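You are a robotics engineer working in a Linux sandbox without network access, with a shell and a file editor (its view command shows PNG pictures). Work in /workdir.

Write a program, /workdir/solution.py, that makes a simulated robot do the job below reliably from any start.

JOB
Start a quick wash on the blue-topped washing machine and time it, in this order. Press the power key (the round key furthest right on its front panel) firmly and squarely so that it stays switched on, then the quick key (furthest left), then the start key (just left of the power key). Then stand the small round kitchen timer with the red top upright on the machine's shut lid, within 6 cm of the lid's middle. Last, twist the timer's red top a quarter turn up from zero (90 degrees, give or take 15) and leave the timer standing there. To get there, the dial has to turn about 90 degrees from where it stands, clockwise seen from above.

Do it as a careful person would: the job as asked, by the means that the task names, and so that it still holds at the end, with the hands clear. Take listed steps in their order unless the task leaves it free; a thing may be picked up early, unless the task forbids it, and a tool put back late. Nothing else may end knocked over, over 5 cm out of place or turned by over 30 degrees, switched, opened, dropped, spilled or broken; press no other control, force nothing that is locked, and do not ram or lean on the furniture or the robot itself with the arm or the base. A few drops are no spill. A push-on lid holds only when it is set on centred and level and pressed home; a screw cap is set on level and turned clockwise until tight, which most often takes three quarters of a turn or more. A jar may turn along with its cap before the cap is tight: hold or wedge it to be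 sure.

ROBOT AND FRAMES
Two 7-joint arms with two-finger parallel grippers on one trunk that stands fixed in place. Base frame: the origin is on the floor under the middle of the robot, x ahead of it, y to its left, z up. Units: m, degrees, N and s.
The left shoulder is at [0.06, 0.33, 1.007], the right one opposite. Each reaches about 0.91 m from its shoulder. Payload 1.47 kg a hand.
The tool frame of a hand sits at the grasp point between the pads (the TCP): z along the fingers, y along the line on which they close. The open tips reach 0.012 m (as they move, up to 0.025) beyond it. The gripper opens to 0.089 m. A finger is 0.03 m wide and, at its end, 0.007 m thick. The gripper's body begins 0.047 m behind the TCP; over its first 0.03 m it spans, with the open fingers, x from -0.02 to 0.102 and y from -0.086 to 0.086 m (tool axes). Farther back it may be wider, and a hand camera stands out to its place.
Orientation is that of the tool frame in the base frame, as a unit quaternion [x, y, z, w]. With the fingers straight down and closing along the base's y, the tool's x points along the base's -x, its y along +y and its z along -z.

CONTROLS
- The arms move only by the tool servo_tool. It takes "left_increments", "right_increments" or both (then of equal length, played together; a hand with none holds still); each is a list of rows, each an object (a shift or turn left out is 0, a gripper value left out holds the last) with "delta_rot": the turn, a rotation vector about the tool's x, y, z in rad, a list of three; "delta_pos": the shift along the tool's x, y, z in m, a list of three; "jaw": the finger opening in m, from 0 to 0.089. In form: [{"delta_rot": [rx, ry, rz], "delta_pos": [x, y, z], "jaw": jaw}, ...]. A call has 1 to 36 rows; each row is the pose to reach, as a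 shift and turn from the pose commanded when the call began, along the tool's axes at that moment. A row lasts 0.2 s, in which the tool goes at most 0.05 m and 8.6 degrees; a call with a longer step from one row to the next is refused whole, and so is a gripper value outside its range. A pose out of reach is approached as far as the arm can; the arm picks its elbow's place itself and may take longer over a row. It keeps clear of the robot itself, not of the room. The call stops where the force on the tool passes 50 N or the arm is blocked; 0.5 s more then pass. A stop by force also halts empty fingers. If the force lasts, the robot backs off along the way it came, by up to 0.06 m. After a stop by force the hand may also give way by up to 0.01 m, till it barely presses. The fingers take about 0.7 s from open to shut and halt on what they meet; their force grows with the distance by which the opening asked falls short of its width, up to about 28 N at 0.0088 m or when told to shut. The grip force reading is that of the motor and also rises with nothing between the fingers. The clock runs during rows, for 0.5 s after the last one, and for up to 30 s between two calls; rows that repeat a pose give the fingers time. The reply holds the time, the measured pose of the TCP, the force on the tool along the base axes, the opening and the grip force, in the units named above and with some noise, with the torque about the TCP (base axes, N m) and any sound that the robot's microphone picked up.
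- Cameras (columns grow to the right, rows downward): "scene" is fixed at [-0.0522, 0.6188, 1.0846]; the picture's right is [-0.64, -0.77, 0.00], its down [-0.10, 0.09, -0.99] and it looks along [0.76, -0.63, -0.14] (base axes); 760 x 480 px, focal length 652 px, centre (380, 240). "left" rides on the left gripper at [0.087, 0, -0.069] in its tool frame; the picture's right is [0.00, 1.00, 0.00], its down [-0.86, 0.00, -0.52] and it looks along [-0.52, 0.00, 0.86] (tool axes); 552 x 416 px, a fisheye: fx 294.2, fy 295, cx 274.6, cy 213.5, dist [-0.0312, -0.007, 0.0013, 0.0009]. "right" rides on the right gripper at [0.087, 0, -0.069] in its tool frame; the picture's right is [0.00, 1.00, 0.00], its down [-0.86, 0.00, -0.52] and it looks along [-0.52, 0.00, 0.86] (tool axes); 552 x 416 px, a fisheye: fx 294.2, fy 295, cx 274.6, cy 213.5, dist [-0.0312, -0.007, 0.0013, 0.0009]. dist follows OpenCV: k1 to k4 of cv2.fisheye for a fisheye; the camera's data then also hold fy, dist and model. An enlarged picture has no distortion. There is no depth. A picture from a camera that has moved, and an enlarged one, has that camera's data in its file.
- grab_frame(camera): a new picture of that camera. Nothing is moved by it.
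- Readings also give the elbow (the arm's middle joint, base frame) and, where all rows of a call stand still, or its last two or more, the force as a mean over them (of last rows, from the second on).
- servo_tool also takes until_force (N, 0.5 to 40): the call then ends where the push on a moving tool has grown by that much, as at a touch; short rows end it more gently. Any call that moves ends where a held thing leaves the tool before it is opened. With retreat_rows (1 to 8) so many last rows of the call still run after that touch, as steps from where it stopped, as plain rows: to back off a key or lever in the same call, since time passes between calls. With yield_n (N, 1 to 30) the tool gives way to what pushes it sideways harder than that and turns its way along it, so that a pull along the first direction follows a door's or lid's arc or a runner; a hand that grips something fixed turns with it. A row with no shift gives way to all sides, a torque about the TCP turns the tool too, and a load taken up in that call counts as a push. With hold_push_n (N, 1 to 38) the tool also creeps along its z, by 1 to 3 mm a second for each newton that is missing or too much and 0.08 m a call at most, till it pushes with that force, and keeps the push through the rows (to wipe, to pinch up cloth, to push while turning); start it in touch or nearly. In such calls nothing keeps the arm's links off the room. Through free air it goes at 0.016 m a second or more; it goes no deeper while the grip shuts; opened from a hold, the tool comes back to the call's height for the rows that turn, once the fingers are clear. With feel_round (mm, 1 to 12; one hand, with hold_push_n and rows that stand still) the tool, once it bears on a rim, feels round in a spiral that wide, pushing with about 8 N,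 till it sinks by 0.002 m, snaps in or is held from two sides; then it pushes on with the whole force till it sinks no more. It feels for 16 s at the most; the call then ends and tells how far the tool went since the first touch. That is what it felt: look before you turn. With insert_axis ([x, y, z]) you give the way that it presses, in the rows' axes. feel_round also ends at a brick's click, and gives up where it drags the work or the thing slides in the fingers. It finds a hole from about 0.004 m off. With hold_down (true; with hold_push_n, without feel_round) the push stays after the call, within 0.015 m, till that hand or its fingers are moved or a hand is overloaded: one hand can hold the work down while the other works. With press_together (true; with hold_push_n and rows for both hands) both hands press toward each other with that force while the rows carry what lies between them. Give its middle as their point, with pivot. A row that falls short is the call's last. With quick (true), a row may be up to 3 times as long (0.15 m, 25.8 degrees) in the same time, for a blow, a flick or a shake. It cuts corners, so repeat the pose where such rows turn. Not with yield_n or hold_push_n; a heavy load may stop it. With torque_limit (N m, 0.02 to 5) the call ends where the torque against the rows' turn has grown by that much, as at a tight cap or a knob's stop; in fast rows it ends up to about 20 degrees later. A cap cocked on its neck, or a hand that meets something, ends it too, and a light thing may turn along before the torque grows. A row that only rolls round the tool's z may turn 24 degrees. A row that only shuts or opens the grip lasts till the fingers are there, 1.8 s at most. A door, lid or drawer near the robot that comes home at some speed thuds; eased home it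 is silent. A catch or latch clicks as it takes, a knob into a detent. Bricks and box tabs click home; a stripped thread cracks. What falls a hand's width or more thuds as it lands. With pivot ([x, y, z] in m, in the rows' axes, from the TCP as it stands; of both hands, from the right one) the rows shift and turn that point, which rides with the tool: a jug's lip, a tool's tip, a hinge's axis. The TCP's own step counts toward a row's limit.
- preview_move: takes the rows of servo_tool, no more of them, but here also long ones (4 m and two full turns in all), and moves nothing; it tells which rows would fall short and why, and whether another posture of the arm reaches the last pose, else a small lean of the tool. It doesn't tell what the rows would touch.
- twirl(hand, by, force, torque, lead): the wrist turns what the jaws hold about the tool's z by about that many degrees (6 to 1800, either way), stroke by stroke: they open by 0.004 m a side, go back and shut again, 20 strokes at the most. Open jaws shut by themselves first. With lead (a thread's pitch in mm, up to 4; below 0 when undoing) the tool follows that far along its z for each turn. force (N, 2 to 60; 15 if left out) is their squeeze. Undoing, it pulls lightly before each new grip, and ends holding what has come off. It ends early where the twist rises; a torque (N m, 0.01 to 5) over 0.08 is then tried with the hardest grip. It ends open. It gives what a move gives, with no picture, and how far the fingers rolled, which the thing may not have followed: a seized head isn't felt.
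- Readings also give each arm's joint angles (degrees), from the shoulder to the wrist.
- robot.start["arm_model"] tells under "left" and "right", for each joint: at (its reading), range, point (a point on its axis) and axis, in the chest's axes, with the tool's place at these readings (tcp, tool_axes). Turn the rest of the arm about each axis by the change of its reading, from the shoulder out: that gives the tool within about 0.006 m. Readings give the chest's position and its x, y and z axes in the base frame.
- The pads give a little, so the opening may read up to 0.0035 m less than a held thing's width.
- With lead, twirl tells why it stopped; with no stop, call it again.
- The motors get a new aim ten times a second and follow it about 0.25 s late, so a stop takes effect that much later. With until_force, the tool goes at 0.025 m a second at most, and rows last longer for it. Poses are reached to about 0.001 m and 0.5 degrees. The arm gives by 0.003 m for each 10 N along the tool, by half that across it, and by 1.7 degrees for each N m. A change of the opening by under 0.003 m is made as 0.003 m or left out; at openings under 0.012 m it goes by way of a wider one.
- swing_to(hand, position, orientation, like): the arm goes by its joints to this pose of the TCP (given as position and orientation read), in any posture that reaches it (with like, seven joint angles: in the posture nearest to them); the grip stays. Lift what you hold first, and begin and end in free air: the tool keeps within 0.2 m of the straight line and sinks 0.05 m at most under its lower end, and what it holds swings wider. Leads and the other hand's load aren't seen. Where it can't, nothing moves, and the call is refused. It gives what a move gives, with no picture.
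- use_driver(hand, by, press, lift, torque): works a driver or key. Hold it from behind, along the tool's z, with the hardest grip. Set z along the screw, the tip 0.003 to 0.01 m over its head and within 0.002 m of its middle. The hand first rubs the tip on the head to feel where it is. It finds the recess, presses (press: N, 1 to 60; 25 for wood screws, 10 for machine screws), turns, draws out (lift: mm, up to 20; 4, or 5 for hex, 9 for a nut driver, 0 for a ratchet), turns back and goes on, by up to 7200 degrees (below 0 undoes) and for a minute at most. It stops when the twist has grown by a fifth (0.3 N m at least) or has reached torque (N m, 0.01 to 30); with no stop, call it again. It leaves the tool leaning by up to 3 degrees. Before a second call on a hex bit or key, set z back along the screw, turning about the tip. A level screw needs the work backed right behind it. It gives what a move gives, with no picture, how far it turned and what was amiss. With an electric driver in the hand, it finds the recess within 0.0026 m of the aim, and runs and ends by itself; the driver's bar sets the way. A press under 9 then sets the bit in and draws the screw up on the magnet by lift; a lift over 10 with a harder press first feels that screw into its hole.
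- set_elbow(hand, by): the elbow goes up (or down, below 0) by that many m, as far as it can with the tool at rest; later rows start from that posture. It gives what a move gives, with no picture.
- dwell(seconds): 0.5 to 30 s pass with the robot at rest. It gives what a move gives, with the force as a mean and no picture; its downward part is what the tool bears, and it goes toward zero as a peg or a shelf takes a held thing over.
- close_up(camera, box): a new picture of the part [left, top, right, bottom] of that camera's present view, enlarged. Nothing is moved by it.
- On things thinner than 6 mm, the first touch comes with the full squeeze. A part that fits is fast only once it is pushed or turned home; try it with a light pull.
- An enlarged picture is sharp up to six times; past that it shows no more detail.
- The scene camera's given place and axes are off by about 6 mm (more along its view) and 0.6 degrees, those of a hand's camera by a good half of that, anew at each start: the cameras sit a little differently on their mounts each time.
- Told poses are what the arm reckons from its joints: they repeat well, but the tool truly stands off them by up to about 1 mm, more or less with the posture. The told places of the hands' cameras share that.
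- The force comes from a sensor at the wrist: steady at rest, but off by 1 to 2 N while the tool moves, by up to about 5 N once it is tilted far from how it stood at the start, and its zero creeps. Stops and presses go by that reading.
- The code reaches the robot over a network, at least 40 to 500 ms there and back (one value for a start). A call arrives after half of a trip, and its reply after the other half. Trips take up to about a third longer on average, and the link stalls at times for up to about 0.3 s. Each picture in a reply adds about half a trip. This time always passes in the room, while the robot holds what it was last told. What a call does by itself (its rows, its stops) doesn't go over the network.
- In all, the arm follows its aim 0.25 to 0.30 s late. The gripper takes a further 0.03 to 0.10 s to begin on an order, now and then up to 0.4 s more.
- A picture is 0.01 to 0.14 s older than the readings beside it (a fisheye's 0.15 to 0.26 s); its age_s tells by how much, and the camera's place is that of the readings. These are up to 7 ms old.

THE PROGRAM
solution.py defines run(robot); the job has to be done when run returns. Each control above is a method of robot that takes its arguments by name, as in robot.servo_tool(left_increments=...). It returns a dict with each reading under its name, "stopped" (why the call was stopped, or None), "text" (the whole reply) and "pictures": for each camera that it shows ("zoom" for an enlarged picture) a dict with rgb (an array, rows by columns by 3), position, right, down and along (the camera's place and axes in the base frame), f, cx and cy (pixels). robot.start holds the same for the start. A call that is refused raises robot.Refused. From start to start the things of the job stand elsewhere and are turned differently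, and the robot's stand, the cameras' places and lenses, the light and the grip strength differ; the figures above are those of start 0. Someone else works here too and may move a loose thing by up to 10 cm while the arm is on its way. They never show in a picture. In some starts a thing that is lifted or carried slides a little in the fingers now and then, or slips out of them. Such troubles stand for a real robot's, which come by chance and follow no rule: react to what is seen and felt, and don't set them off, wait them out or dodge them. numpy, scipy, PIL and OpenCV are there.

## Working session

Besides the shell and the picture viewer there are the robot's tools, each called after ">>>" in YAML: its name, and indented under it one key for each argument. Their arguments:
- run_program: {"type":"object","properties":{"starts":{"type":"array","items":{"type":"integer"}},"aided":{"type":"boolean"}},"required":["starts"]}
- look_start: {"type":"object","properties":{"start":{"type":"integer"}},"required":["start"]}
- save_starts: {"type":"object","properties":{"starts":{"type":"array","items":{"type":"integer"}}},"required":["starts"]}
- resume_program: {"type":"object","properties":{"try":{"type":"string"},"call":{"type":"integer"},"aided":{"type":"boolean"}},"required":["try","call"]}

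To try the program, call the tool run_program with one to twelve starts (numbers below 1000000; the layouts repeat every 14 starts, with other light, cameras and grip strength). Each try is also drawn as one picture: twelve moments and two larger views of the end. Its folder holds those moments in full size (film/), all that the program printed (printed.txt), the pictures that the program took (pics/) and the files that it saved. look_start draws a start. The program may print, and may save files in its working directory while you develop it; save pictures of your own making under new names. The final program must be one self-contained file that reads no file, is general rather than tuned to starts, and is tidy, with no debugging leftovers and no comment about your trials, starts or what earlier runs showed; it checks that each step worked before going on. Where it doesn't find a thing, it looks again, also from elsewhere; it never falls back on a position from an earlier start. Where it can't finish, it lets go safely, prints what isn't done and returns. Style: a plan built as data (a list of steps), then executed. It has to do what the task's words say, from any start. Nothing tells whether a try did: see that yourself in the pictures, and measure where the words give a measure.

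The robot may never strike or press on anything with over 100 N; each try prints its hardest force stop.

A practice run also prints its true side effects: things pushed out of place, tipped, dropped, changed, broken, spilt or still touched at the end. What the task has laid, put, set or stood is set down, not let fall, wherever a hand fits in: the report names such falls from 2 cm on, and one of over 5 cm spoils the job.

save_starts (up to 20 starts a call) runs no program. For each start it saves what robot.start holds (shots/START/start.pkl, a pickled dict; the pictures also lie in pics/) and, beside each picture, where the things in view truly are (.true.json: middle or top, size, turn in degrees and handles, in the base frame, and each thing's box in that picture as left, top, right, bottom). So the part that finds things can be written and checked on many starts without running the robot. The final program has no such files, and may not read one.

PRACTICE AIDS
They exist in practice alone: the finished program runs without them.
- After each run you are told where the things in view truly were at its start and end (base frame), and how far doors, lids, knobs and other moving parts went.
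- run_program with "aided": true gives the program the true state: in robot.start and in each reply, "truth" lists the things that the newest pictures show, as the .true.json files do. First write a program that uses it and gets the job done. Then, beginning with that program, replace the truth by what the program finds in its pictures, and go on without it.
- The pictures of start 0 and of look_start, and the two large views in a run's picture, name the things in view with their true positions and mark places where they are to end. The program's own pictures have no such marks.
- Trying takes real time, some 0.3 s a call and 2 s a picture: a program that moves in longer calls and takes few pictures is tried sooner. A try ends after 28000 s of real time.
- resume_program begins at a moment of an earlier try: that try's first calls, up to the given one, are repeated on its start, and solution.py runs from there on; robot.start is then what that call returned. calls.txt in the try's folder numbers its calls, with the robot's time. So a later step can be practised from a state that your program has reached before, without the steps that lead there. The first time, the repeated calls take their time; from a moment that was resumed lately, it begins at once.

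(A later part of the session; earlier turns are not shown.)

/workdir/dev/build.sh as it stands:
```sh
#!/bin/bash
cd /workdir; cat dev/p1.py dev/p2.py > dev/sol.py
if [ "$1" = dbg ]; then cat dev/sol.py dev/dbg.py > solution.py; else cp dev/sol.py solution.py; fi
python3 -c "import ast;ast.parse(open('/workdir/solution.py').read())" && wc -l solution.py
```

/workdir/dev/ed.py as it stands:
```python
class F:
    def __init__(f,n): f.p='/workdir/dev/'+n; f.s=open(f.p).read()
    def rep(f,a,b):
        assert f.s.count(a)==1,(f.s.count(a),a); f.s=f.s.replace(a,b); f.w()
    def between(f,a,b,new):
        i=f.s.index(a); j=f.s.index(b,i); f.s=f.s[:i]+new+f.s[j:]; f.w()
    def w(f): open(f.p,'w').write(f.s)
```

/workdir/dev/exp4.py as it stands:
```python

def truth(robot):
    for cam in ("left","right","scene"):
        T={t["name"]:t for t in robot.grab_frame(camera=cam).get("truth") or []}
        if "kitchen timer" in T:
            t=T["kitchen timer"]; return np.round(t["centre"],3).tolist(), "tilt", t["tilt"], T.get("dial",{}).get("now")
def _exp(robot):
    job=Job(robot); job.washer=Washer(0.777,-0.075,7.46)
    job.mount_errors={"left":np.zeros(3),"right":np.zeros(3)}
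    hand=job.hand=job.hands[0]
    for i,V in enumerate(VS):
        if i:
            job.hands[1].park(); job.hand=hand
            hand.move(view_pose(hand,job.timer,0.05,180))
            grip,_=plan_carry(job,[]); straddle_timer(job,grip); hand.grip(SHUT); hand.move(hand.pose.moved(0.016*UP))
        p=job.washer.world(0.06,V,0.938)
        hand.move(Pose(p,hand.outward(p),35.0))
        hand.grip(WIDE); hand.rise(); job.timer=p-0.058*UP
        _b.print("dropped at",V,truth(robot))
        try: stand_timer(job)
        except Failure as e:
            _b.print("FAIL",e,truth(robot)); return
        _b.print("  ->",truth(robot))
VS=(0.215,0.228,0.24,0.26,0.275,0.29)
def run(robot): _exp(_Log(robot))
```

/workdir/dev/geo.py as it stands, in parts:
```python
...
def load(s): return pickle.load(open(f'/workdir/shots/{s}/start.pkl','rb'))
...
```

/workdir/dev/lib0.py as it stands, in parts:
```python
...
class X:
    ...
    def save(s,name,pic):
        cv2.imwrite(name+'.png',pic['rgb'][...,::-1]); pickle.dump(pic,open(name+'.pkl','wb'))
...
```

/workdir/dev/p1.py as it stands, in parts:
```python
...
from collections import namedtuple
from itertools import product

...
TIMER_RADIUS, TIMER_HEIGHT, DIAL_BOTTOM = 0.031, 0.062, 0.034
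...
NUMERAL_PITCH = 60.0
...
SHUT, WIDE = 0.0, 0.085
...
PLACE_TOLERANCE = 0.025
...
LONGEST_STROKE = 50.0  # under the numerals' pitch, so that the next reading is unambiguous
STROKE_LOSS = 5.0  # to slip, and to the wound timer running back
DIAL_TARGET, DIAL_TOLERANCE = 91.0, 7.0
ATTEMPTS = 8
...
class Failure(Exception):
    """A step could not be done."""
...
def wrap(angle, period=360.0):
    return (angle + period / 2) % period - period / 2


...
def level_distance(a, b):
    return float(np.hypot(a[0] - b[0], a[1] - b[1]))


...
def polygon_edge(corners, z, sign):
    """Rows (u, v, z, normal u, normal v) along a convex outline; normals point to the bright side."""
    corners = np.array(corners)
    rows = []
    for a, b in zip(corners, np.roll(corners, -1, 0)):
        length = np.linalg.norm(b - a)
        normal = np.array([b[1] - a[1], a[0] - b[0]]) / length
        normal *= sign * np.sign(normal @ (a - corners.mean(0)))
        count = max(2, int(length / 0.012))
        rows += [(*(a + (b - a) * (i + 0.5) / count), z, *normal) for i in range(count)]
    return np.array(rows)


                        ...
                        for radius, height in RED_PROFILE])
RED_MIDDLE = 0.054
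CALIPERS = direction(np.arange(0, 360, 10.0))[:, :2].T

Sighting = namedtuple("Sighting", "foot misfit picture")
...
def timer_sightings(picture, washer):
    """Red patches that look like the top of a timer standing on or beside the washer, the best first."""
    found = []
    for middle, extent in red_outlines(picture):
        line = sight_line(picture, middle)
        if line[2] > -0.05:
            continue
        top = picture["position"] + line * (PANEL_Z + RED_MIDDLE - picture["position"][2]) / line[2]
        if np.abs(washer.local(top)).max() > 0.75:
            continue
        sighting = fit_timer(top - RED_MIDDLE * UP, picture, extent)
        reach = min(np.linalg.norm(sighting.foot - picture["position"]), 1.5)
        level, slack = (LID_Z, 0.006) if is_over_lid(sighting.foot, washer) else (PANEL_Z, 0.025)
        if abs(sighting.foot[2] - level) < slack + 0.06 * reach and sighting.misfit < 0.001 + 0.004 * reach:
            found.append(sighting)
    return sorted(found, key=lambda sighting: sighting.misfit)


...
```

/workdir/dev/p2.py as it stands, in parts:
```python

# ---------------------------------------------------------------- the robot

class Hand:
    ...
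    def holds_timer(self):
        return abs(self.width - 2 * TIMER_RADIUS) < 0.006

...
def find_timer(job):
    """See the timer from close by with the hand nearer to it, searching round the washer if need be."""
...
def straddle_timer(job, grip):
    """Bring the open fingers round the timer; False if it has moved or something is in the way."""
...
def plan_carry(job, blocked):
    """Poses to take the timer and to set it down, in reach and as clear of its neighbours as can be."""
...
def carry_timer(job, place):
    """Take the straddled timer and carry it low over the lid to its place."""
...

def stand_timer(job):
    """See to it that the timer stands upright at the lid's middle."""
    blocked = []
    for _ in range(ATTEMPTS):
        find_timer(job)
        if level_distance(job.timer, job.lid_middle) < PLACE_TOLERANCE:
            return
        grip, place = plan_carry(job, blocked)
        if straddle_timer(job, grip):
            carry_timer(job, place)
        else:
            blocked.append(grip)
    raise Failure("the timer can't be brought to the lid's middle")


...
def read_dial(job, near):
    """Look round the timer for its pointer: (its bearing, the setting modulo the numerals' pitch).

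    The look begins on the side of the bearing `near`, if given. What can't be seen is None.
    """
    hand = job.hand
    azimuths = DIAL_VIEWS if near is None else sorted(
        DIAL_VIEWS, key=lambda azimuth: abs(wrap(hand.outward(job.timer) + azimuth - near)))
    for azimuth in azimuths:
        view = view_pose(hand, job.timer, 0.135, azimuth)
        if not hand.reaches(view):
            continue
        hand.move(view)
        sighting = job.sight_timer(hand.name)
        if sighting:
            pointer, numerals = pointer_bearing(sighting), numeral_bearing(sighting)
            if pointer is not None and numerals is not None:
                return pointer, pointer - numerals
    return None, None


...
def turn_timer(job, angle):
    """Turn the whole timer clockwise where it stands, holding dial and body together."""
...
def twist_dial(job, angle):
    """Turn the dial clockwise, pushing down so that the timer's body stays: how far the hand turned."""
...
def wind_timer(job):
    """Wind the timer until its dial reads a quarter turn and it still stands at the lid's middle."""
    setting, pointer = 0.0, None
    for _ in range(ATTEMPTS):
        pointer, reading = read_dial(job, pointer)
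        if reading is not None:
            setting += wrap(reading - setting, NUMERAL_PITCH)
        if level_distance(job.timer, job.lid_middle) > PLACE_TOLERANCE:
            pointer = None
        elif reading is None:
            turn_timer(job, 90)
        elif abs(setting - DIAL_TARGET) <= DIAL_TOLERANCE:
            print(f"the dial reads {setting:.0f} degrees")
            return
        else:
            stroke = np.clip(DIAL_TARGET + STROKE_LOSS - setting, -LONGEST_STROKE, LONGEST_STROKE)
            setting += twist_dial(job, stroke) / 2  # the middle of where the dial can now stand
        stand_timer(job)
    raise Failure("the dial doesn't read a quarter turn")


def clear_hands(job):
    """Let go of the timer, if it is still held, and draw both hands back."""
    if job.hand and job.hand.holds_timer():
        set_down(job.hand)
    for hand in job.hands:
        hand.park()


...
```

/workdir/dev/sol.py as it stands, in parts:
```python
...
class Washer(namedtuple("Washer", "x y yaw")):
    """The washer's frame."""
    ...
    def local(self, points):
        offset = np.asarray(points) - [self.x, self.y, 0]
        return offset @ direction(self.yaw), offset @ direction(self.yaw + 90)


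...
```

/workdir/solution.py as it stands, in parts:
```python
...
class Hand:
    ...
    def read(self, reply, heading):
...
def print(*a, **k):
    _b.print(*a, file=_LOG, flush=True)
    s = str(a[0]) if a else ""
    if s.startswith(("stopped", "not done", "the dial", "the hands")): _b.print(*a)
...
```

```bash
cd /workdir/dev && python3 - <<'E'
from ed import F
a=F('p1.py')
a.rep('sighting.misfit < 0.001 + 0.004 * reach','sighting.misfit < LEANING_MISFIT')
a.rep('''RED_MIDDLE = 0.054
''','''RED_MIDDLE = 0.054
UPRIGHT_MISFIT, LEANING_MISFIT = 0.0015, 0.005  # how far a red outline may be off an upright top's
''')
a.rep('from itertools import product','from itertools import count, product')
a.rep('''        count = max(2, int(length / 0.012))
        rows += [(*(a + (b - a) * (i + 0.5) / count), z, *normal) for i in range(count)]''','''        parts = max(2, int(length / 0.012))
        rows += [(*(a + (b - a) * (i + 0.5) / parts), z, *normal) for i in range(parts)]''')
a.rep('from itertools import count, product','from itertools import product')
b=F('p2.py')
b.rep('return abs(self.width - 2 * TIMER_RADIUS) < 0.006','return 2 * TIMER_RADIUS - 0.006 < self.width < WIDE - 0.004')
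b.between('def stand_timer(','# ------','''def timer_in_place(job):
    return level_distance(job.timer, job.lid_middle) < PLACE_TOLERANCE


def stand_timer(job):
    """See to it that the timer stands upright at the lid's middle."""
    blocked = []
    find_timer(job)
    for _ in range(ATTEMPTS):
        if timer_in_place(job):
            break
        grip, place = plan_carry(job, blocked)
        if straddle_timer(job, grip):
            carry_timer(job, place)
        else:
            blocked.append(grip)
        find_timer(job)
    if not timer_in_place(job):
        raise Failure("the timer can't be brought to the lid's middle")


''')
b.rep('''        if sighting:
            pointer, numerals''','''        if sighting and sighting.misfit < UPRIGHT_MISFIT:
            pointer, numerals''')
b.between('''        if reading is not None:
            setting +=''','def clear_hands','''        if not timer_in_place(job):
            pointer = None
        elif reading is None:
            turn_timer(job, 90)
        else:
            setting += wrap(reading - setting, NUMERAL_PITCH)
            if abs(setting - DIAL_TARGET) <= DIAL_TOLERANCE:
                print(f"the dial reads {setting:.0f} degrees")
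                return
            stroke = np.clip(DIAL_TARGET + STROKE_LOSS - setting, -LONGEST_STROKE, LONGEST_STROKE)
            setting += twist_dial(job, stroke) / 2  # the middle of where the dial can now stand
        stand_timer(job)
    raise Failure("the dial was not seen at a quarter turn")


''')
E
sed -i 's/^VS=.*/VS=(0.228,0.24,0.26,0.275,0.29)/' exp4.py; ./build.sh dbg; cat exp4.py >> ../solution.py; grep -h "sight_timer -> S" ../runs/01[0-49]_*/log.txt | sed -E 's/.*\],([0-9.]+)\).*/\1/' | sort -n | awk '{a[NR]=$1} END{print NR, a[int(NR*.5)], a[int(NR*.9)], a[int(NR*.99)], a[NR]}'; grep -h -B1 "pointer_bearing" ../runs/01[0-49]_*/log.txt | grep -E "^ pointer" | sed -E 's/.*\],([0-9.]+)\)\).*/\1/' | sort -n | tail -5
```

```text
987 solution.py
213 0.26 0.38 0.46 0.54
0.29
0.30
0.30
0.31
0.31
```

>>> resume_program:
  try: "019_start3"
  call: 72
  aided: true

```text
start 3: the program ran to its end; ended at 461 s after 230 calls; force stops 0; side effects: none; picture: runs/021_start3/film.png
truly, at the start (base frame, m): washer power key middle [0.592, -0.251, 0.865], slid to -0.0 (shut 0.0, open 0.002); washer quick key middle [0.553, 0.047, 0.865], slid to -0.0 (shut 0.0, open 0.002); washer start key middle [0.581, -0.166, 0.865], slid to -0.0 (shut 0.0, open 0.002); kitchen timer middle [0.842, 0.244, 0.87], turned 56.0 degrees; washing machine middle [0.777, -0.075, 0.446], turned -83.0 degrees; dial middle [0.842, 0.244, 0.901], turned to 0.0 degrees (shut 0.0, open 355.0)
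truly, at the end (base frame, m): washer quick key middle [0.553, 0.047, 0.865], slid to -0.0 (shut 0.0, open 0.002); washer start key middle [0.581, -0.166, 0.865], slid to -0.0 (shut 0.0, open 0.002); kitchen timer middle [0.782, -0.075, 0.897], turned 47.0 degrees; washing machine middle [0.777, -0.075, 0.446], turned -83.0 degrees; dial middle [0.782, -0.075, 0.928], turned to 0.5 degrees (shut 0.0, open 355.0); washer lid middle [0.8, -0.072, 0.873], turned to -0.0 degrees (shut 0.0, open 92.0); washer cord middle [1.046, 0.074, 1.075]
truly, parts that move: washer power key slides from 0 (shut) to 2 (open) mm: -0 at the start, -0 to -0 on the way, -0 at the end; washer quick key slides from 0 (shut) to 2 (open) mm: -0 at the start, -0 to -0 on the way, -0 at the end; washer start key slides from 0 (shut) to 2 (open) mm: -0 at the start, -0 to -0 on the way, -0 at the end; dial turns from 0 (shut) to 355 (open) degrees: 0 at the start, 0 to 0.9 on the way, 0.5 at the end; gas regulator tap turns from 0 (shut) to 90 (open) degrees: 90 at the start, 90 to 90 on the way, 90 at the end; washer lid turns from 0 (shut) to 92 (open) degrees: -0 at the start, -0 to -0 on the way, -0 at the end; washer drum turns from 0 (shut) to 360 (open) degrees: 1151.8 at the start, 1151.8 to 1151.8 on the way, 1151.8 at the end
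dropped at 0.228 ([0.803, 0.169, 0.89], 'tilt', 28, 0.0)
  -> ([0.789, -0.079, 0.897], 'tilt', 0, 0.0)
dropped at 0.24 ([0.801, 0.172, 0.89], 'tilt', 25, 0.9)
  -> ([0.787, -0.077, 0.897], 'tilt', 0, 0.0)
dropped at 0.26 ([0.792, 0.19, 0.879], 'tilt', 0, 0.0)
  -> ([0.782, -0.075, 0.897], 'tilt', 0, 0.1)
dropped at 0.275 ([0.804, 0.216, 0.876], 'tilt', 13, 0.1)
  -> ([0.782, -0.075, 0.897], 'tilt', 0, 0.4)
dropped at 0.29 ([0.799, 0.236, 0.87], 'tilt', 0, 0.5)
  -> ([0.782, -0.075, 0.897], 'tilt', 0, 0.5)
```

```bash
cd /workdir/dev && ./build.sh && python3 - <<'E'
import ast,re,collections
s=open('/workdir/solution.py').read(); t=ast.parse(s)
defs=set()
for n in ast.walk(t):
    if isinstance(n,(ast.FunctionDef,ast.ClassDef)): defs.add(n.name)
    if isinstance(n,ast.Name) and isinstance(n.ctx,ast.Store): defs.add(n.id)
    if isinstance(n,ast.Attribute) and isinstance(n.ctx,ast.Store): defs.add(n.attr)
    if isinstance(n,ast.alias): defs.add(n.asname or n.name)
    if isinstance(n,ast.arg): defs.add(n.arg)
used={n.id for n in ast.walk(t) if isinstance(n,ast.Name) and isinstance(n.ctx,ast.Load)}|{n.attr for n in ast.walk(t) if isinstance(n,ast.Attribute) and isinstance(n.ctx,ast.Load)}
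print(defs-used); print(max(map(len,s.split('\n'))))
E
grep -n "truth\|open(" /workdir/solution.py
```

```text
926 solution.py
{'run', '_', '__init__'}
112
```

>>> run_program:
  starts: [1400,2815,4230,5645,7060,8475,9890]

```text
start 1400: the program ran to its end; ended at 236 s after 194 calls; force stops 0; side effects: none; picture: runs/022_start1400/film.png
truly, at the start (base frame, m): washer power key middle [0.542, -0.251, 0.865], slid to -0.0 (shut 0.0, open 0.002); washer quick key middle [0.503, 0.047, 0.865], slid to -0.0 (shut 0.0, open 0.002); washer start key middle [0.531, -0.166, 0.865], slid to -0.0 (shut 0.0, open 0.002); kitchen timer middle [0.725, 0.269, 0.87], turned -175.0 degrees; washing machine middle [0.727, -0.075, 0.446], turned -83.0 degrees; dial middle [0.725, 0.269, 0.901], turned to 0.0 degrees (shut 0.0, open 355.0)
truly, at the end (base frame, m): washer power key middle [0.542, -0.251, 0.865], slid to -0.0 (shut 0.0, open 0.002); washer quick key middle [0.503, 0.047, 0.865], slid to -0.0 (shut 0.0, open 0.002); washer start key middle [0.531, -0.166, 0.865], slid to -0.0 (shut 0.0, open 0.002); kitchen timer middle [0.728, -0.075, 0.897], turned 18.0 degrees; washing machine middle [0.727, -0.075, 0.446], turned -83.0 degrees; dial middle [0.728, -0.075, 0.928], turned to 91.9 degrees (shut 0.0, open 355.0); fried fish piece middle [0.695, 0.398, 0.884], turned -90.0 degrees; leftovers bowl middle [0.717, 0.397, 0.885], turned -87.0 degrees; fried fish piece middle [0.718, 0.398, 0.873], turned -91.0 degrees; prawn cracker packet middle [0.752, 0.524, 1.281], turned -165.0 degrees; fried fish piece middle [0.737, 0.398, 0.885], turned -92.0 degrees
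truly, parts that move: washer power key slides from 0 (shut) to 2 (open) mm: -0 at the start, -0 to -0 on the way, -0 at the end; washer quick key slides from 0 (shut) to 2 (open) mm: -0 at the start, -0 to -0 on the way, -0 at the end; washer start key slides from 0 (shut) to 2 (open) mm: -0 at the start, -0 to -0 on the way, -0 at the end; dial turns from 0 (shut) to 355 (open) degrees: 0 at the start, 0 to 94.4 on the way, 91.9 at the end; washer lid turns from 0 (shut) to 92 (open) degrees: -0 at the start, -0 to -0 on the way, -0 at the end; washer drum turns from 0 (shut) to 360 (open) degrees: 1225.4 at the start, 1225.4 to 1225.4 on the way, 1225.4 at the end
done: find the washer
done: press the power key
done: press the quick key
done: press the start key
done: stand the timer on the lid
the dial reads 92 degrees
done: wind the timer a quarter turn
done: take the hands clear

start 2815: the program ran to its end; ended at 175 s after 140 calls; force stops 0; side effects: none; picture: runs/022_start2815/film.png
truly, at the start (base frame, m): washer power key middle [0.242, -0.525, 0.865], slid to -0.0 (shut 0.0, open 0.002); washer quick key middle [0.425, -0.287, 0.865], slid to -0.0 (shut 0.0, open 0.002); washer start key middle [0.294, -0.458, 0.865], slid to -0.0 (shut 0.0, open 0.002); kitchen timer middle [0.824, -0.365, 0.87], turned -97.0 degrees; washing machine middle [0.497, -0.532, 0.446], turned -128.0 degrees; dial middle [0.824, -0.365, 0.901], turned to 0.0 degrees (shut 0.0, open 355.0)
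truly, at the end (base frame, m): washer power key middle [0.242, -0.525, 0.865], slid to -0.0 (shut 0.0, open 0.002); washer quick key middle [0.425, -0.287, 0.865], slid to -0.0 (shut 0.0, open 0.002); washer start key middle [0.294, -0.458, 0.865], slid to -0.0 (shut 0.0, open 0.002); kitchen timer middle [0.495, -0.535, 0.897], turned -120.0 degrees; washing machine middle [0.497, -0.532, 0.446], turned -128.0 degrees; dial middle [0.495, -0.535, 0.928], turned to 92.9 degrees (shut 0.0, open 355.0); washer lid middle [0.515, -0.546, 0.873], turned to -0.0 degrees (shut 0.0, open 92.0)
truly, parts that move: washer power key slides from 0 (shut) to 2 (open) mm: -0 at the start, -0 to -0 on the way, -0 at the end; washer quick key slides from 0 (shut) to 2 (open) mm: -0 at the start, -0 to -0 on the way, -0 at the end; washer start key slides from 0 (shut) to 2 (open) mm: -0 at the start, -0 to -0 on the way, -0 at the end; dial turns from 0 (shut) to 355 (open) degrees: 0 at the start, 0 to 94.3 on the way, 92.9 at the end; washer lid turns from 0 (shut) to 92 (open) degrees: -0 at the start, -0 to -0 on the way, -0 at the end; washer drum turns from 0 (shut) to 360 (open) degrees: 1188.5 at the start, 1188.5 to 1188.5 on the way, 1188.5 at the end
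done: find the washer
done: press the power key
done: press the quick key
done: press the start key
done: stand the timer on the lid
the dial reads 93 degrees
done: wind the timer a quarter turn
done: take the hands clear

start 4230: the program ran to its end; ended at 195 s after 136 calls; force stops 0; side effects: none; picture: runs/022_start4230/film.png
truly, at the start (base frame, m): washer power key middle [0.277, -0.561, 0.865], slid to -0.0 (shut 0.0, open 0.002); washer quick key middle [0.46, -0.323, 0.865], slid to -0.0 (shut 0.0, open 0.002); washer start key middle [0.329, -0.493, 0.865], slid to -0.0 (shut 0.0, open 0.002); kitchen timer middle [0.855, -0.397, 0.87], turned 136.0 degrees; washing machine middle [0.532, -0.567, 0.446], turned -128.0 degrees; dial middle [0.855, -0.397, 0.901], turned to 0.0 degrees (shut 0.0, open 355.0)
truly, at the end (base frame, m): washer power key middle [0.277, -0.561, 0.865], slid to -0.0 (shut 0.0, open 0.002); washer quick key middle [0.46, -0.323, 0.865], slid to -0.0 (shut 0.0, open 0.002); washer start key middle [0.329, -0.493, 0.865], slid to -0.0 (shut 0.0, open 0.002); kitchen timer middle [0.53, -0.571, 0.897], turned 112.0 degrees; washing machine middle [0.532, -0.567, 0.446], turned -128.0 degrees; dial middle [0.53, -0.571, 0.928], turned to 93.7 degrees (shut 0.0, open 355.0); washer lid middle [0.55, -0.581, 0.873], turned to -0.0 degrees (shut 0.0, open 92.0)
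truly, parts that move: washer power key slides from 0 (shut) to 2 (open) mm: -0 at the start, -0 to -0 on the way, -0 at the end; washer quick key slides from 0 (shut) to 2 (open) mm: -0 at the start, -0 to -0 on the way, -0 at the end; washer start key slides from 0 (shut) to 2 (open) mm: -0 at the start, -0 to -0 on the way, -0 at the end; dial turns from 0 (shut) to 355 (open) degrees: 0 at the start, 0 to 95.2 on the way, 93.7 at the end; washer lid turns from 0 (shut) to 92 (open) degrees: -0 at the start, -0 to -0 on the way, -0 at the end; washer drum turns from 0 (shut) to 360 (open) degrees: 1073.2 at the start, 1073.2 to 1073.2 on the way, 1073.2 at the end
done: find the washer
done: press the power key
done: press the quick key
done: press the start key
done: stand the timer on the lid
the dial reads 93 degrees
done: wind the timer a quarter turn
done: take the hands clear

start 5645: the program ran to its end; ended at 296 s after 189 calls; force stops 0; side effects: none; picture: runs/022_start5645/film.png
truly, at the start (base frame, m): washer power key middle [0.592, -0.251, 0.865], slid to -0.0 (shut 0.0, open 0.002); washer quick key middle [0.553, 0.047, 0.865], slid to -0.0 (shut 0.0, open 0.002); washer start key middle [0.581, -0.166, 0.865], slid to -0.0 (shut 0.0, open 0.002); kitchen timer middle [0.842, 0.244, 0.87], turned 56.0 degrees; washing machine middle [0.777, -0.075, 0.446], turned -83.0 degrees; dial middle [0.842, 0.244, 0.901], turned to 0.0 degrees (shut 0.0, open 355.0)
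truly, at the end (base frame, m): washer power key middle [0.592, -0.251, 0.865], slid to -0.0 (shut 0.0, open 0.002); washer quick key middle [0.553, 0.047, 0.865], slid to -0.0 (shut 0.0, open 0.002); washer start key middle [0.581, -0.166, 0.865], slid to -0.0 (shut 0.0, open 0.002); kitchen timer middle [0.78, -0.079, 0.897], turned 37.0 degrees; washing machine middle [0.777, -0.075, 0.446], turned -83.0 degrees; dial middle [0.78, -0.079, 0.928], turned to 91.0 degrees (shut 0.0, open 355.0)
truly, parts that move: washer power key slides from 0 (shut) to 2 (open) mm: -0 at the start, -0 to -0 on the way, -0 at the end; washer quick key slides from 0 (shut) to 2 (open) mm: -0 at the start, -0 to -0 on the way, -0 at the end; washer start key slides from 0 (shut) to 2 (open) mm: -0 at the start, -0 to -0 on the way, -0 at the end; dial turns from 0 (shut) to 355 (open) degrees: 0 at the start, 0 to 92.9 on the way, 91 at the end; washer lid turns from 0 (shut) to 92 (open) degrees: -0 at the start, -0 to -0 on the way, -0 at the end; washer drum turns from 0 (shut) to 360 (open) degrees: 1192.5 at the start, 1192.5 to 1192.5 on the way, 1192.5 at the end
done: find the washer
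done: press the power key
done: press the quick key
done: press the start key
done: stand the timer on the lid
the dial reads 91 degrees
done: wind the timer a quarter turn
done: take the hands clear

start 7060: the program ran to its end; ended at 232 s after 220 calls; force stops 0; side effects: none; picture: runs/022_start7060/film.png
truly, at the start (base frame, m): washer power key middle [0.277, -0.561, 0.865], slid to -0.0 (shut 0.0, open 0.002); washer quick key middle [0.46, -0.323, 0.865], slid to -0.0 (shut 0.0, open 0.002); washer start key middle [0.329, -0.493, 0.865], slid to -0.0 (shut 0.0, open 0.002); kitchen timer middle [0.784, -0.324, 0.87], turned 144.0 degrees; washing machine middle [0.532, -0.567, 0.446], turned -128.0 degrees; dial middle [0.784, -0.324, 0.901], turned to 0.0 degrees (shut 0.0, open 355.0); washer lid middle [0.55, -0.581, 0.873], turned to -0.0 degrees (shut 0.0, open 92.0)
truly, at the end (base frame, m): washer power key middle [0.277, -0.561, 0.865], slid to -0.0 (shut 0.0, open 0.002); washer quick key middle [0.46, -0.323, 0.865], slid to -0.0 (shut 0.0, open 0.002); washer start key middle [0.329, -0.493, 0.865], slid to -0.0 (shut 0.0, open 0.002); kitchen timer middle [0.532, -0.572, 0.897], turned 9.0 degrees; washing machine middle [0.532, -0.567, 0.446], turned -128.0 degrees; dial middle [0.532, -0.572, 0.928], turned to 91.4 degrees (shut 0.0, open 355.0); washer lid middle [0.55, -0.581, 0.873], turned to -0.0 degrees (shut 0.0, open 92.0)
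truly, parts that move: washer power key slides from 0 (shut) to 2 (open) mm: -0 at the start, -0 to -0 on the way, -0 at the end; washer quick key slides from 0 (shut) to 2 (open) mm: -0 at the start, -0 to -0 on the way, -0 at the end; washer start key slides from 0 (shut) to 2 (open) mm: -0 at the start, -0 to -0 on the way, -0 at the end; dial turns from 0 (shut) to 355 (open) degrees: 0 at the start, 0 to 92.7 on the way, 91.4 at the end; washer lid turns from 0 (shut) to 92 (open) degrees: -0 at the start, -0 to -0 on the way, -0 at the end; washer drum turns from 0 (shut) to 360 (open) degrees: 1056.2 at the start, 1056.2 to 1056.2 on the way, 1056.2 at the end
done: find the washer
done: press the power key
done: press the quick key
done: press the start key
done: stand the timer on the lid
the dial reads 92 degrees
done: wind the timer a quarter turn
done: take the hands clear

start 8475: the program ran to its end; ended at 241 s after 194 calls; force stops 0; side effects: none; picture: runs/022_start8475/film.png
truly, at the start (base frame, m): washer power key middle [0.542, -0.251, 0.865], slid to -0.0 (shut 0.0, open 0.002); washer quick key middle [0.503, 0.047, 0.865], slid to -0.0 (shut 0.0, open 0.002); washer start key middle [0.531, -0.166, 0.865], slid to -0.0 (shut 0.0, open 0.002); kitchen timer middle [0.711, 0.256, 0.87], turned 138.0 degrees; washing machine middle [0.727, -0.075, 0.446], turned -83.0 degrees; dial middle [0.711, 0.256, 0.901], turned to 0.0 degrees (shut 0.0, open 355.0)
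truly, at the end (base frame, m): washer power key middle [0.542, -0.251, 0.865], slid to -0.0 (shut 0.0, open 0.002); washer quick key middle [0.503, 0.047, 0.865], slid to -0.0 (shut 0.0, open 0.002); washer start key middle [0.531, -0.166, 0.865], slid to -0.0 (shut 0.0, open 0.002); kitchen timer middle [0.731, -0.079, 0.897], turned -2.0 degrees; washing machine middle [0.727, -0.075, 0.446], turned -83.0 degrees; dial middle [0.731, -0.079, 0.928], turned to 93.9 degrees (shut 0.0, open 355.0); fried fish piece middle [0.695, 0.398, 0.884], turned -90.0 degrees; leftovers bowl middle [0.717, 0.397, 0.885], turned -87.0 degrees; fried fish piece middle [0.718, 0.398, 0.873], turned -91.0 degrees; fried fish piece middle [0.737, 0.398, 0.885], turned -92.0 degrees
truly, parts that move: washer power key slides from 0 (shut) to 2 (open) mm: -0 at the start, -0 to -0 on the way, -0 at the end; washer quick key slides from 0 (shut) to 2 (open) mm: -0 at the start, -0 to -0 on the way, -0 at the end; washer start key slides from 0 (shut) to 2 (open) mm: -0 at the start, -0 to -0 on the way, -0 at the end; dial turns from 0 (shut) to 355 (open) degrees: 0 at the start, 0 to 95.6 on the way, 93.9 at the end; washer lid turns from 0 (shut) to 92 (open) degrees: -0 at the start, -0 to -0 on the way, -0 at the end; washer drum turns from 0 (shut) to 360 (open) degrees: 1031.3 at the start, 1031.3 to 1031.3 on the way, 1031.3 at the end
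done: find the washer
done: press the power key
done: press the quick key
done: press the start key
done: stand the timer on the lid
the dial reads 94 degrees
done: wind the timer a quarter turn
done: take the hands clear

start 9890: the program ran to its end; ended at 190 s after 155 calls; force stops 0; side effects: none; picture: runs/022_start9890/film.png
truly, at the start (base frame, m): washer power key middle [0.542, -0.251, 0.865], slid to -0.0 (shut 0.0, open 0.002); washer quick key middle [0.503, 0.047, 0.865], slid to -0.0 (shut 0.0, open 0.002); washer start key middle [0.531, -0.166, 0.865], slid to -0.0 (shut 0.0, open 0.002); kitchen timer middle [0.738, 0.272, 0.87], turned 92.0 degrees; washing machine middle [0.727, -0.075, 0.446], turned -83.0 degrees; dial middle [0.738, 0.272, 0.901], turned to 0.0 degrees (shut 0.0, open 355.0)
truly, at the end (base frame, m): washer power key middle [0.542, -0.251, 0.865], slid to -0.0 (shut 0.0, open 0.002); washer quick key middle [0.503, 0.047, 0.865], slid to -0.0 (shut 0.0, open 0.002); washer start key middle [0.531, -0.166, 0.865], slid to -0.0 (shut 0.0, open 0.002); kitchen timer middle [0.732, -0.077, 0.897], turned 15.0 degrees; washing machine middle [0.727, -0.075, 0.446], turned -83.0 degrees; dial middle [0.732, -0.077, 0.928], turned to 92.0 degrees (shut 0.0, open 355.0); fried fish piece middle [0.695, 0.398, 0.884], turned -90.0 degrees; leftovers bowl middle [0.717, 0.397, 0.885], turned -87.0 degrees; fried fish piece middle [0.718, 0.398, 0.873], turned -91.0 degrees; fried fish piece middle [0.737, 0.398, 0.885], turned -92.0 degrees
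truly, parts that move: washer power key slides from 0 (shut) to 2 (open) mm: -0 at the start, -0 to -0 on the way, -0 at the end; washer quick key slides from 0 (shut) to 2 (open) mm: -0 at the start, -0 to -0 on the way, -0 at the end; washer start key slides from 0 (shut) to 2 (open) mm: -0 at the start, -0 to -0 on the way, -0 at the end; dial turns from 0 (shut) to 355 (open) degrees: 0 at the start, 0 to 93.6 on the way, 92 at the end; washer lid turns from 0 (shut) to 92 (open) degrees: -0 at the start, -0 to -0 on the way, -0 at the end; washer drum turns from 0 (shut) to 360 (open) degrees: 1225.4 at the start, 1225.4 to 1225.4 on the way, 1225.4 at the end
done: find the washer
done: press the power key
done: press the quick key
done: press the start key
done: stand the timer on the lid
the dial reads 92 degrees
done: wind the timer a quarter turn
done: take the hands clear
```

```bash
cd /workdir && cmp solution.py dev/sol.py && echo "solution.py = final build"; ls runs | tail -8; ls runs/022_start1400/pics | grep png | tr '\n' ' ' | cut -c1-700; echo; head -5 runs/022_start1400/calls.txt; cat > dev/disp.py <<'E'
import sys, glob, json, os, numpy as np
from PIL import Image, ImageDraw
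out=sys.argv[1]; runs=sys.argv[2:]
rows=[]
for r in runs:
    fs=[]
    for f in sorted(glob.glob(f'/workdir/runs/{r}/pics/*_zoom.png')):
        d=json.load(open(f[:-4]+'.json'))
        if 1.07<d['position'][2]<1.095 and d['along'][2]<-0.8:
            a=np.asarray(Image.open(f).convert('RGB')).astype(int)
            if ((a[...,0]-a[...,1]>50)).mean()<0.01: fs.append(f)
    rows.append((r,fs[:8]))
W,H=150,110
M=Image.new('RGB',(W*8+110,H*len(rows)))
for i,(r,fs) in enumerate(rows):
    ImageDraw.Draw(M).text((2,i*H+45),r,fill=(255,255,0))
    for j,f in enumerate(fs): M.paste(Image.open(f).convert('RGB').resize((W-2,H-2)),(110+j*W,i*H))
M.save(out)
E
python3 dev/disp.py /tmp/d.png $(ls runs | grep ^022_)
```

```text
solution.py = final build
021_start3
022_start1400
022_start2815
022_start4230
022_start5645
022_start7060
022_start8475
022_start9890
000_left.png 000_right.png 000_scene.png 001_left.png 002_right.png 003_scene.png 004_left.png 005_zoom.png 015_right.png 017_right.png 020_right.png 022_right.png 023_zoom.png 031_right.png 032_zoom.png 034_right.png 036_zoom.png 043_right.png 044_zoom.png 046_right.png 047_zoom.png 055_right.png 056_zoom.png 061_left.png 064_left.png 066_left.png 071_left.png 072_zoom.png 073_left.png 079_left.png 080_zoom.png 084_left.png 085_zoom.png 100_right.png 101_zoom.png 105_right.png 106_zoom.png 109_right.png 110_zoom.png 113_right.png 114_zoom.png 118_right.png 119_zoom.png 122_right.png 123_zoom.png 127_right.png 128_zoom.png 132_right.png 133_zoom.png 142_right.png 143_zoom.png 147_right.png 1

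1 0.1 s grab_frame
2 0.2 s grab_frame
3 0.3 s grab_frame
4 1.1 s grab_frame
5 1.2 s close_up
```

View /tmp/d.png

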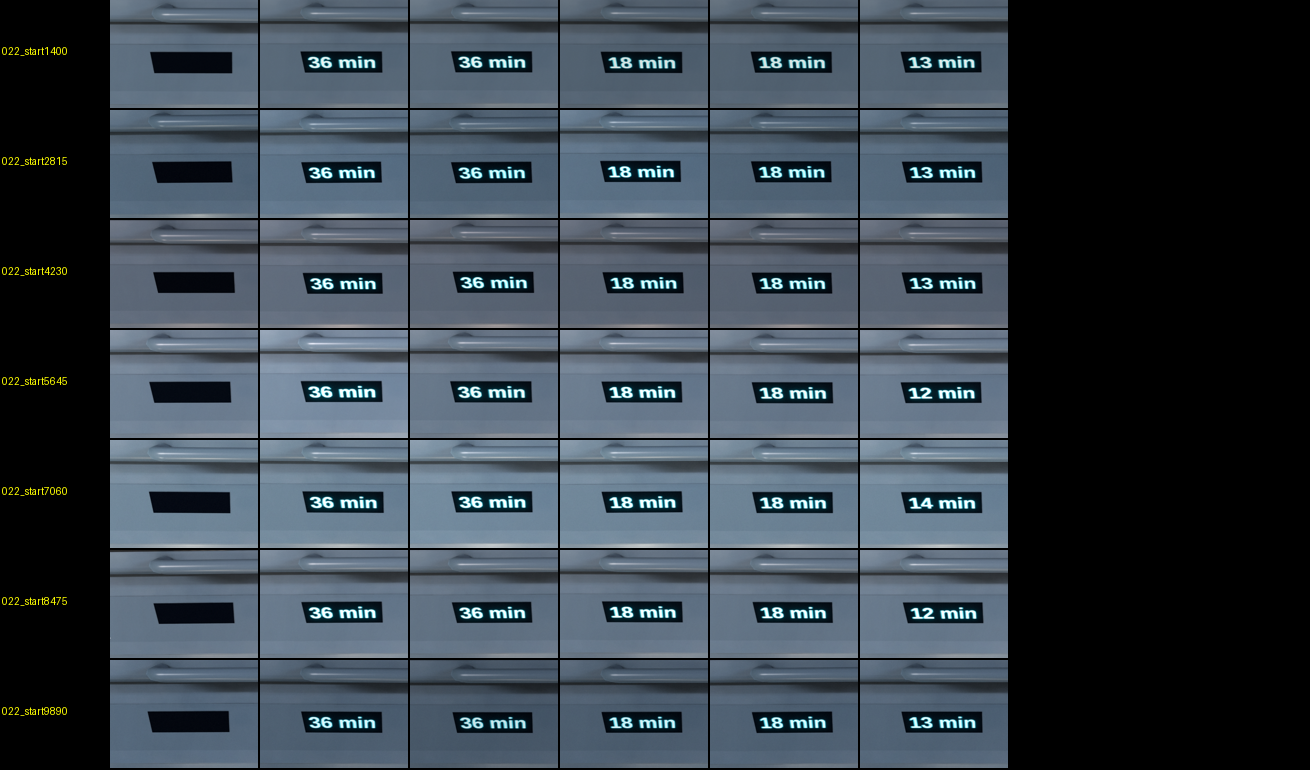

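View /workdir/runs/022_start7060/film.png

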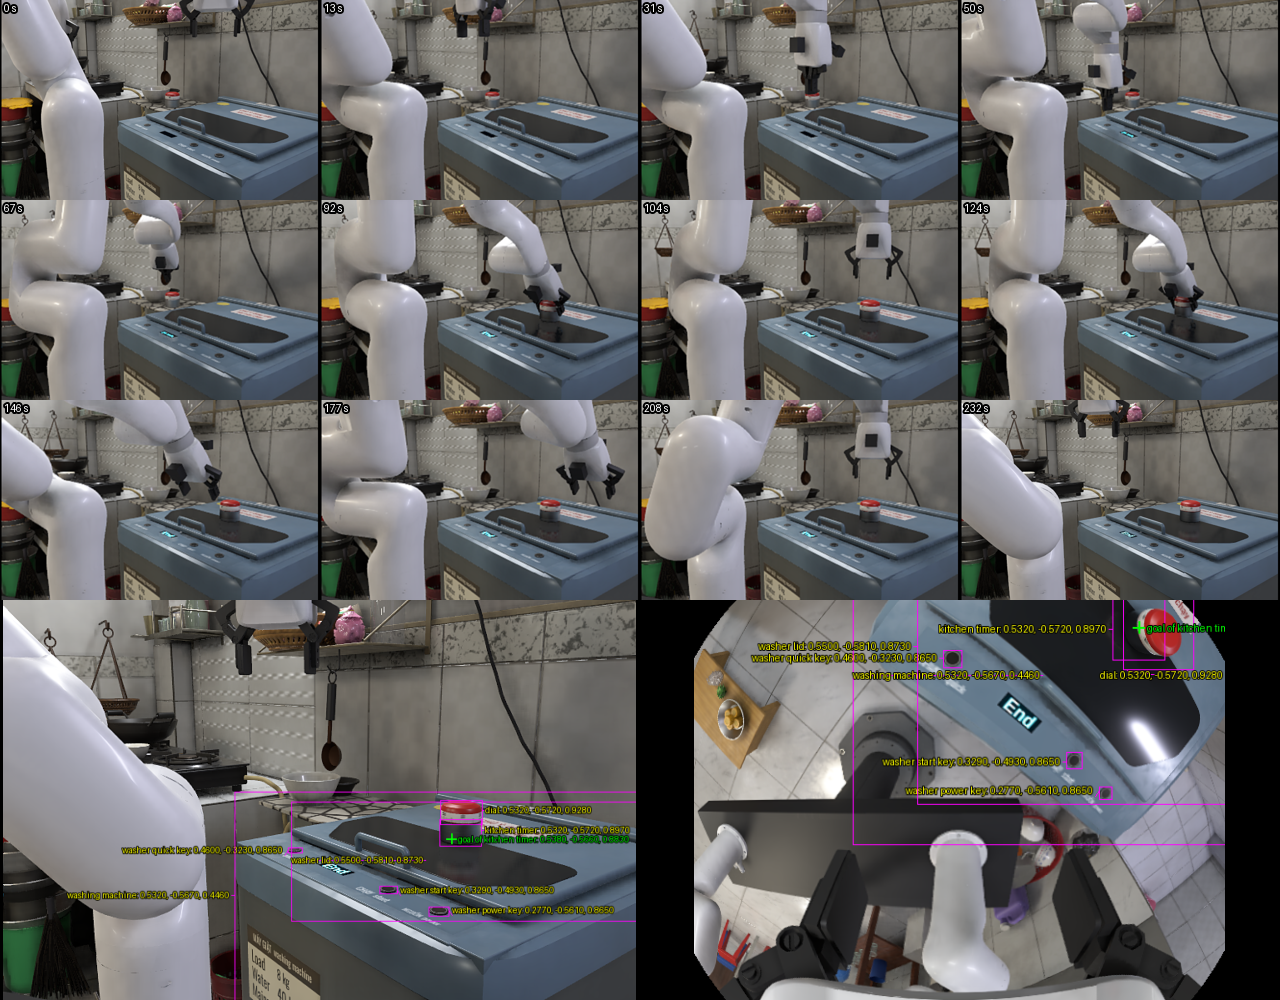

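```bash
cd /workdir/dev && cp sol.py sol_v1_7of7.py && tail -32 ../runs/022_start7060/calls.txt | tr '\n' ';' && cat sol.py - > ../solution.py <<'E'

def run(robot):
    W=Washer(0.532,-0.567,-37.5)
    def show(tag,r):
        e=np.array(r["right_elbow"]); print(tag,"t",r["t"],"elbow",e,"uv",np.round(W.local(e),3),"tcp",r["right_position"],"q",r["right_joint angles"],r.get("stopped"))
    show("start",robot.start)
    print(robot.start["arm_model"]["right"]["range"])
    for by in (0.1,0.3,0.3):
        r=robot.set_elbow(hand="right",by=by); show(by,r); print("   ",r["text"][:160].replace("\n"," | "))
E
```

```text
189 201.3 s servo_tool;190 201.3 s grab_frame;191 201.4 s close_up;192 201.7 s preview_move;193 203.7 s servo_tool;194 203.7 s grab_frame;195 203.8 s close_up;196 203.9 s preview_move;197 206.1 s servo_tool;198 206.2 s grab_frame;199 206.2 s close_up;200 207.5 s servo_tool;201 211.5 s servo_tool;202 211.6 s grab_frame;203 211.7 s close_up;204 213.6 s servo_tool;205 214.8 s servo_tool;206 216.0 s servo_tool;207 219.0 s servo_tool;208 220.2 s servo_tool;209 221.2 s servo_tool;210 222.6 s servo_tool;211 222.6 s preview_move;212 224.8 s servo_tool;213 225.6 s servo_tool;214 225.7 s grab_frame;215 225.8 s close_up;216 226.0 s preview_move;217 228.0 s servo_tool;218 228.2 s grab_frame;219 228.3 s close_up;220 231.5 s servo_tool;
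```

>>> resume_program:
  try: "022_start7060"
  call: 205

```text
start 7060: the program ran to its end; ended at 218 s after 3 calls; force stops 0; side effects: timer/top is still touched; picture: runs/023_start7060/film.png
truly, at the start (base frame, m): washer power key middle [0.277, -0.561, 0.865], slid to -0.0 (shut 0.0, open 0.002); washer quick key middle [0.46, -0.323, 0.865], slid to -0.0 (shut 0.0, open 0.002); washer start key middle [0.329, -0.493, 0.865], slid to -0.0 (shut 0.0, open 0.002); kitchen timer middle [0.784, -0.324, 0.87], turned 144.0 degrees; washing machine middle [0.532, -0.567, 0.446], turned -128.0 degrees; dial middle [0.784, -0.324, 0.901], turned to 0.0 degrees (shut 0.0, open 355.0); washer lid middle [0.55, -0.581, 0.873], turned to -0.0 degrees (shut 0.0, open 92.0)
truly, at the end (base frame, m): washer power key middle [0.277, -0.561, 0.865], slid to -0.0 (shut 0.0, open 0.002); washer quick key middle [0.46, -0.323, 0.865], slid to -0.0 (shut 0.0, open 0.002); washer start key middle [0.329, -0.493, 0.865], slid to -0.0 (shut 0.0, open 0.002); kitchen timer middle [0.536, -0.571, 0.897], turned 10.0 degrees; washing machine middle [0.532, -0.567, 0.446], turned -128.0 degrees; dial middle [0.536, -0.571, 0.928], turned to 48.5 degrees (shut 0.0, open 355.0); washer lid middle [0.55, -0.581, 0.873], turned to -0.0 degrees (shut 0.0, open 92.0); washer cord middle [0.828, -0.651, 1.075]; pebble tile middle [0.861, -0.29, 0.848], turned -129.0 degrees
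truly, parts that move: washer power key slides from 0 (shut) to 2 (open) mm: -0 at the start, -0 to -0 on the way, -0 at the end; washer quick key slides from 0 (shut) to 2 (open) mm: -0 at the start, -0 to -0 on the way, -0 at the end; washer start key slides from 0 (shut) to 2 (open) mm: -0 at the start, -0 to -0 on the way, -0 at the end; dial turns from 0 (shut) to 355 (open) degrees: 0 at the start, 0 to 50.5 on the way, 48.5 at the end; washer lid turns from 0 (shut) to 92 (open) degrees: -0 at the start, -0 to -0 on the way, -0 at the end; washer drum turns from 0 (shut) to 360 (open) degrees: 1056.2 at the start, 1056.2 to 1056.2 on the way, 1056.2 at the end
start t 214.8 elbow [ 0.1222 -0.48    1.257 ] uv [-0.378 -0.18 ] tcp [0.5335, -0.5712, 0.9448] q [95.1, -28.0, -111.5, 103.7, -28.2, 67.6, -3.5] None
[[-175.0, 175.0], [-116.0, 118.0], [-175.0, 175.0], [-3.0, 181.0], [-175.0, 175.0], [-95.0, 178.0], [-175.0, 175.0]]
0.1 t 216.4 elbow [ 0.156  -0.398   1.2798] uv [-0.401 -0.095] tcp [0.5342, -0.5715, 0.9442] q [136.9, -13.4, -162.6, 104.9, -3.9, 62.1, -20.2] None
    t: 216.4 | left_position: [0.3799, 0.3302, 1.1471] | left_orientation: [1.0, -0.001, 0.0, -0.001] | left_contact_force: [0.0, -0.4, 0.0] | left_ft_torque: [0.07, 0.0, 0
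0.3 t 217.3 elbow [ 0.156  -0.398   1.2798] uv [-0.401 -0.095] tcp [0.5342, -0.5715, 0.9441] q [136.9, -13.4, -162.6, 104.9, -4.0, 62.1, -20.2] None
    t: 217.3 | left_position: [0.38, 0.3302, 1.1471] | left_orientation: [1.0, -0.001, -0.001, -0.001] | left_contact_force: [0.0, -0.4, 0.0] | left_ft_torque: [0.07, 0.0, 
0.3 t 218.2 elbow [ 0.156  -0.398   1.2798] uv [-0.401 -0.095] tcp [0.5343, -0.5715, 0.9441] q [136.9, -13.4, -162.6, 104.9, -4.0, 62.1, -20.2] None
    t: 218.2 | left_position: [0.38, 0.3302, 1.1471] | left_orientation: [1.0, -0.001, -0.001, -0.001] | left_contact_force: [0.2, -0.3, 0.1] | left_ft_torque: [0.06, 0.03,
```

```bash
cd /workdir && dev/build.sh && cmp solution.py dev/sol_v1_7of7.py && echo same && python3 -c "print([s%14 for s in (11305,12720,14135,15550,16965,18380,19795)])"
```

```text
926 solution.py
same
[7, 8, 9, 10, 11, 12, 13]
```

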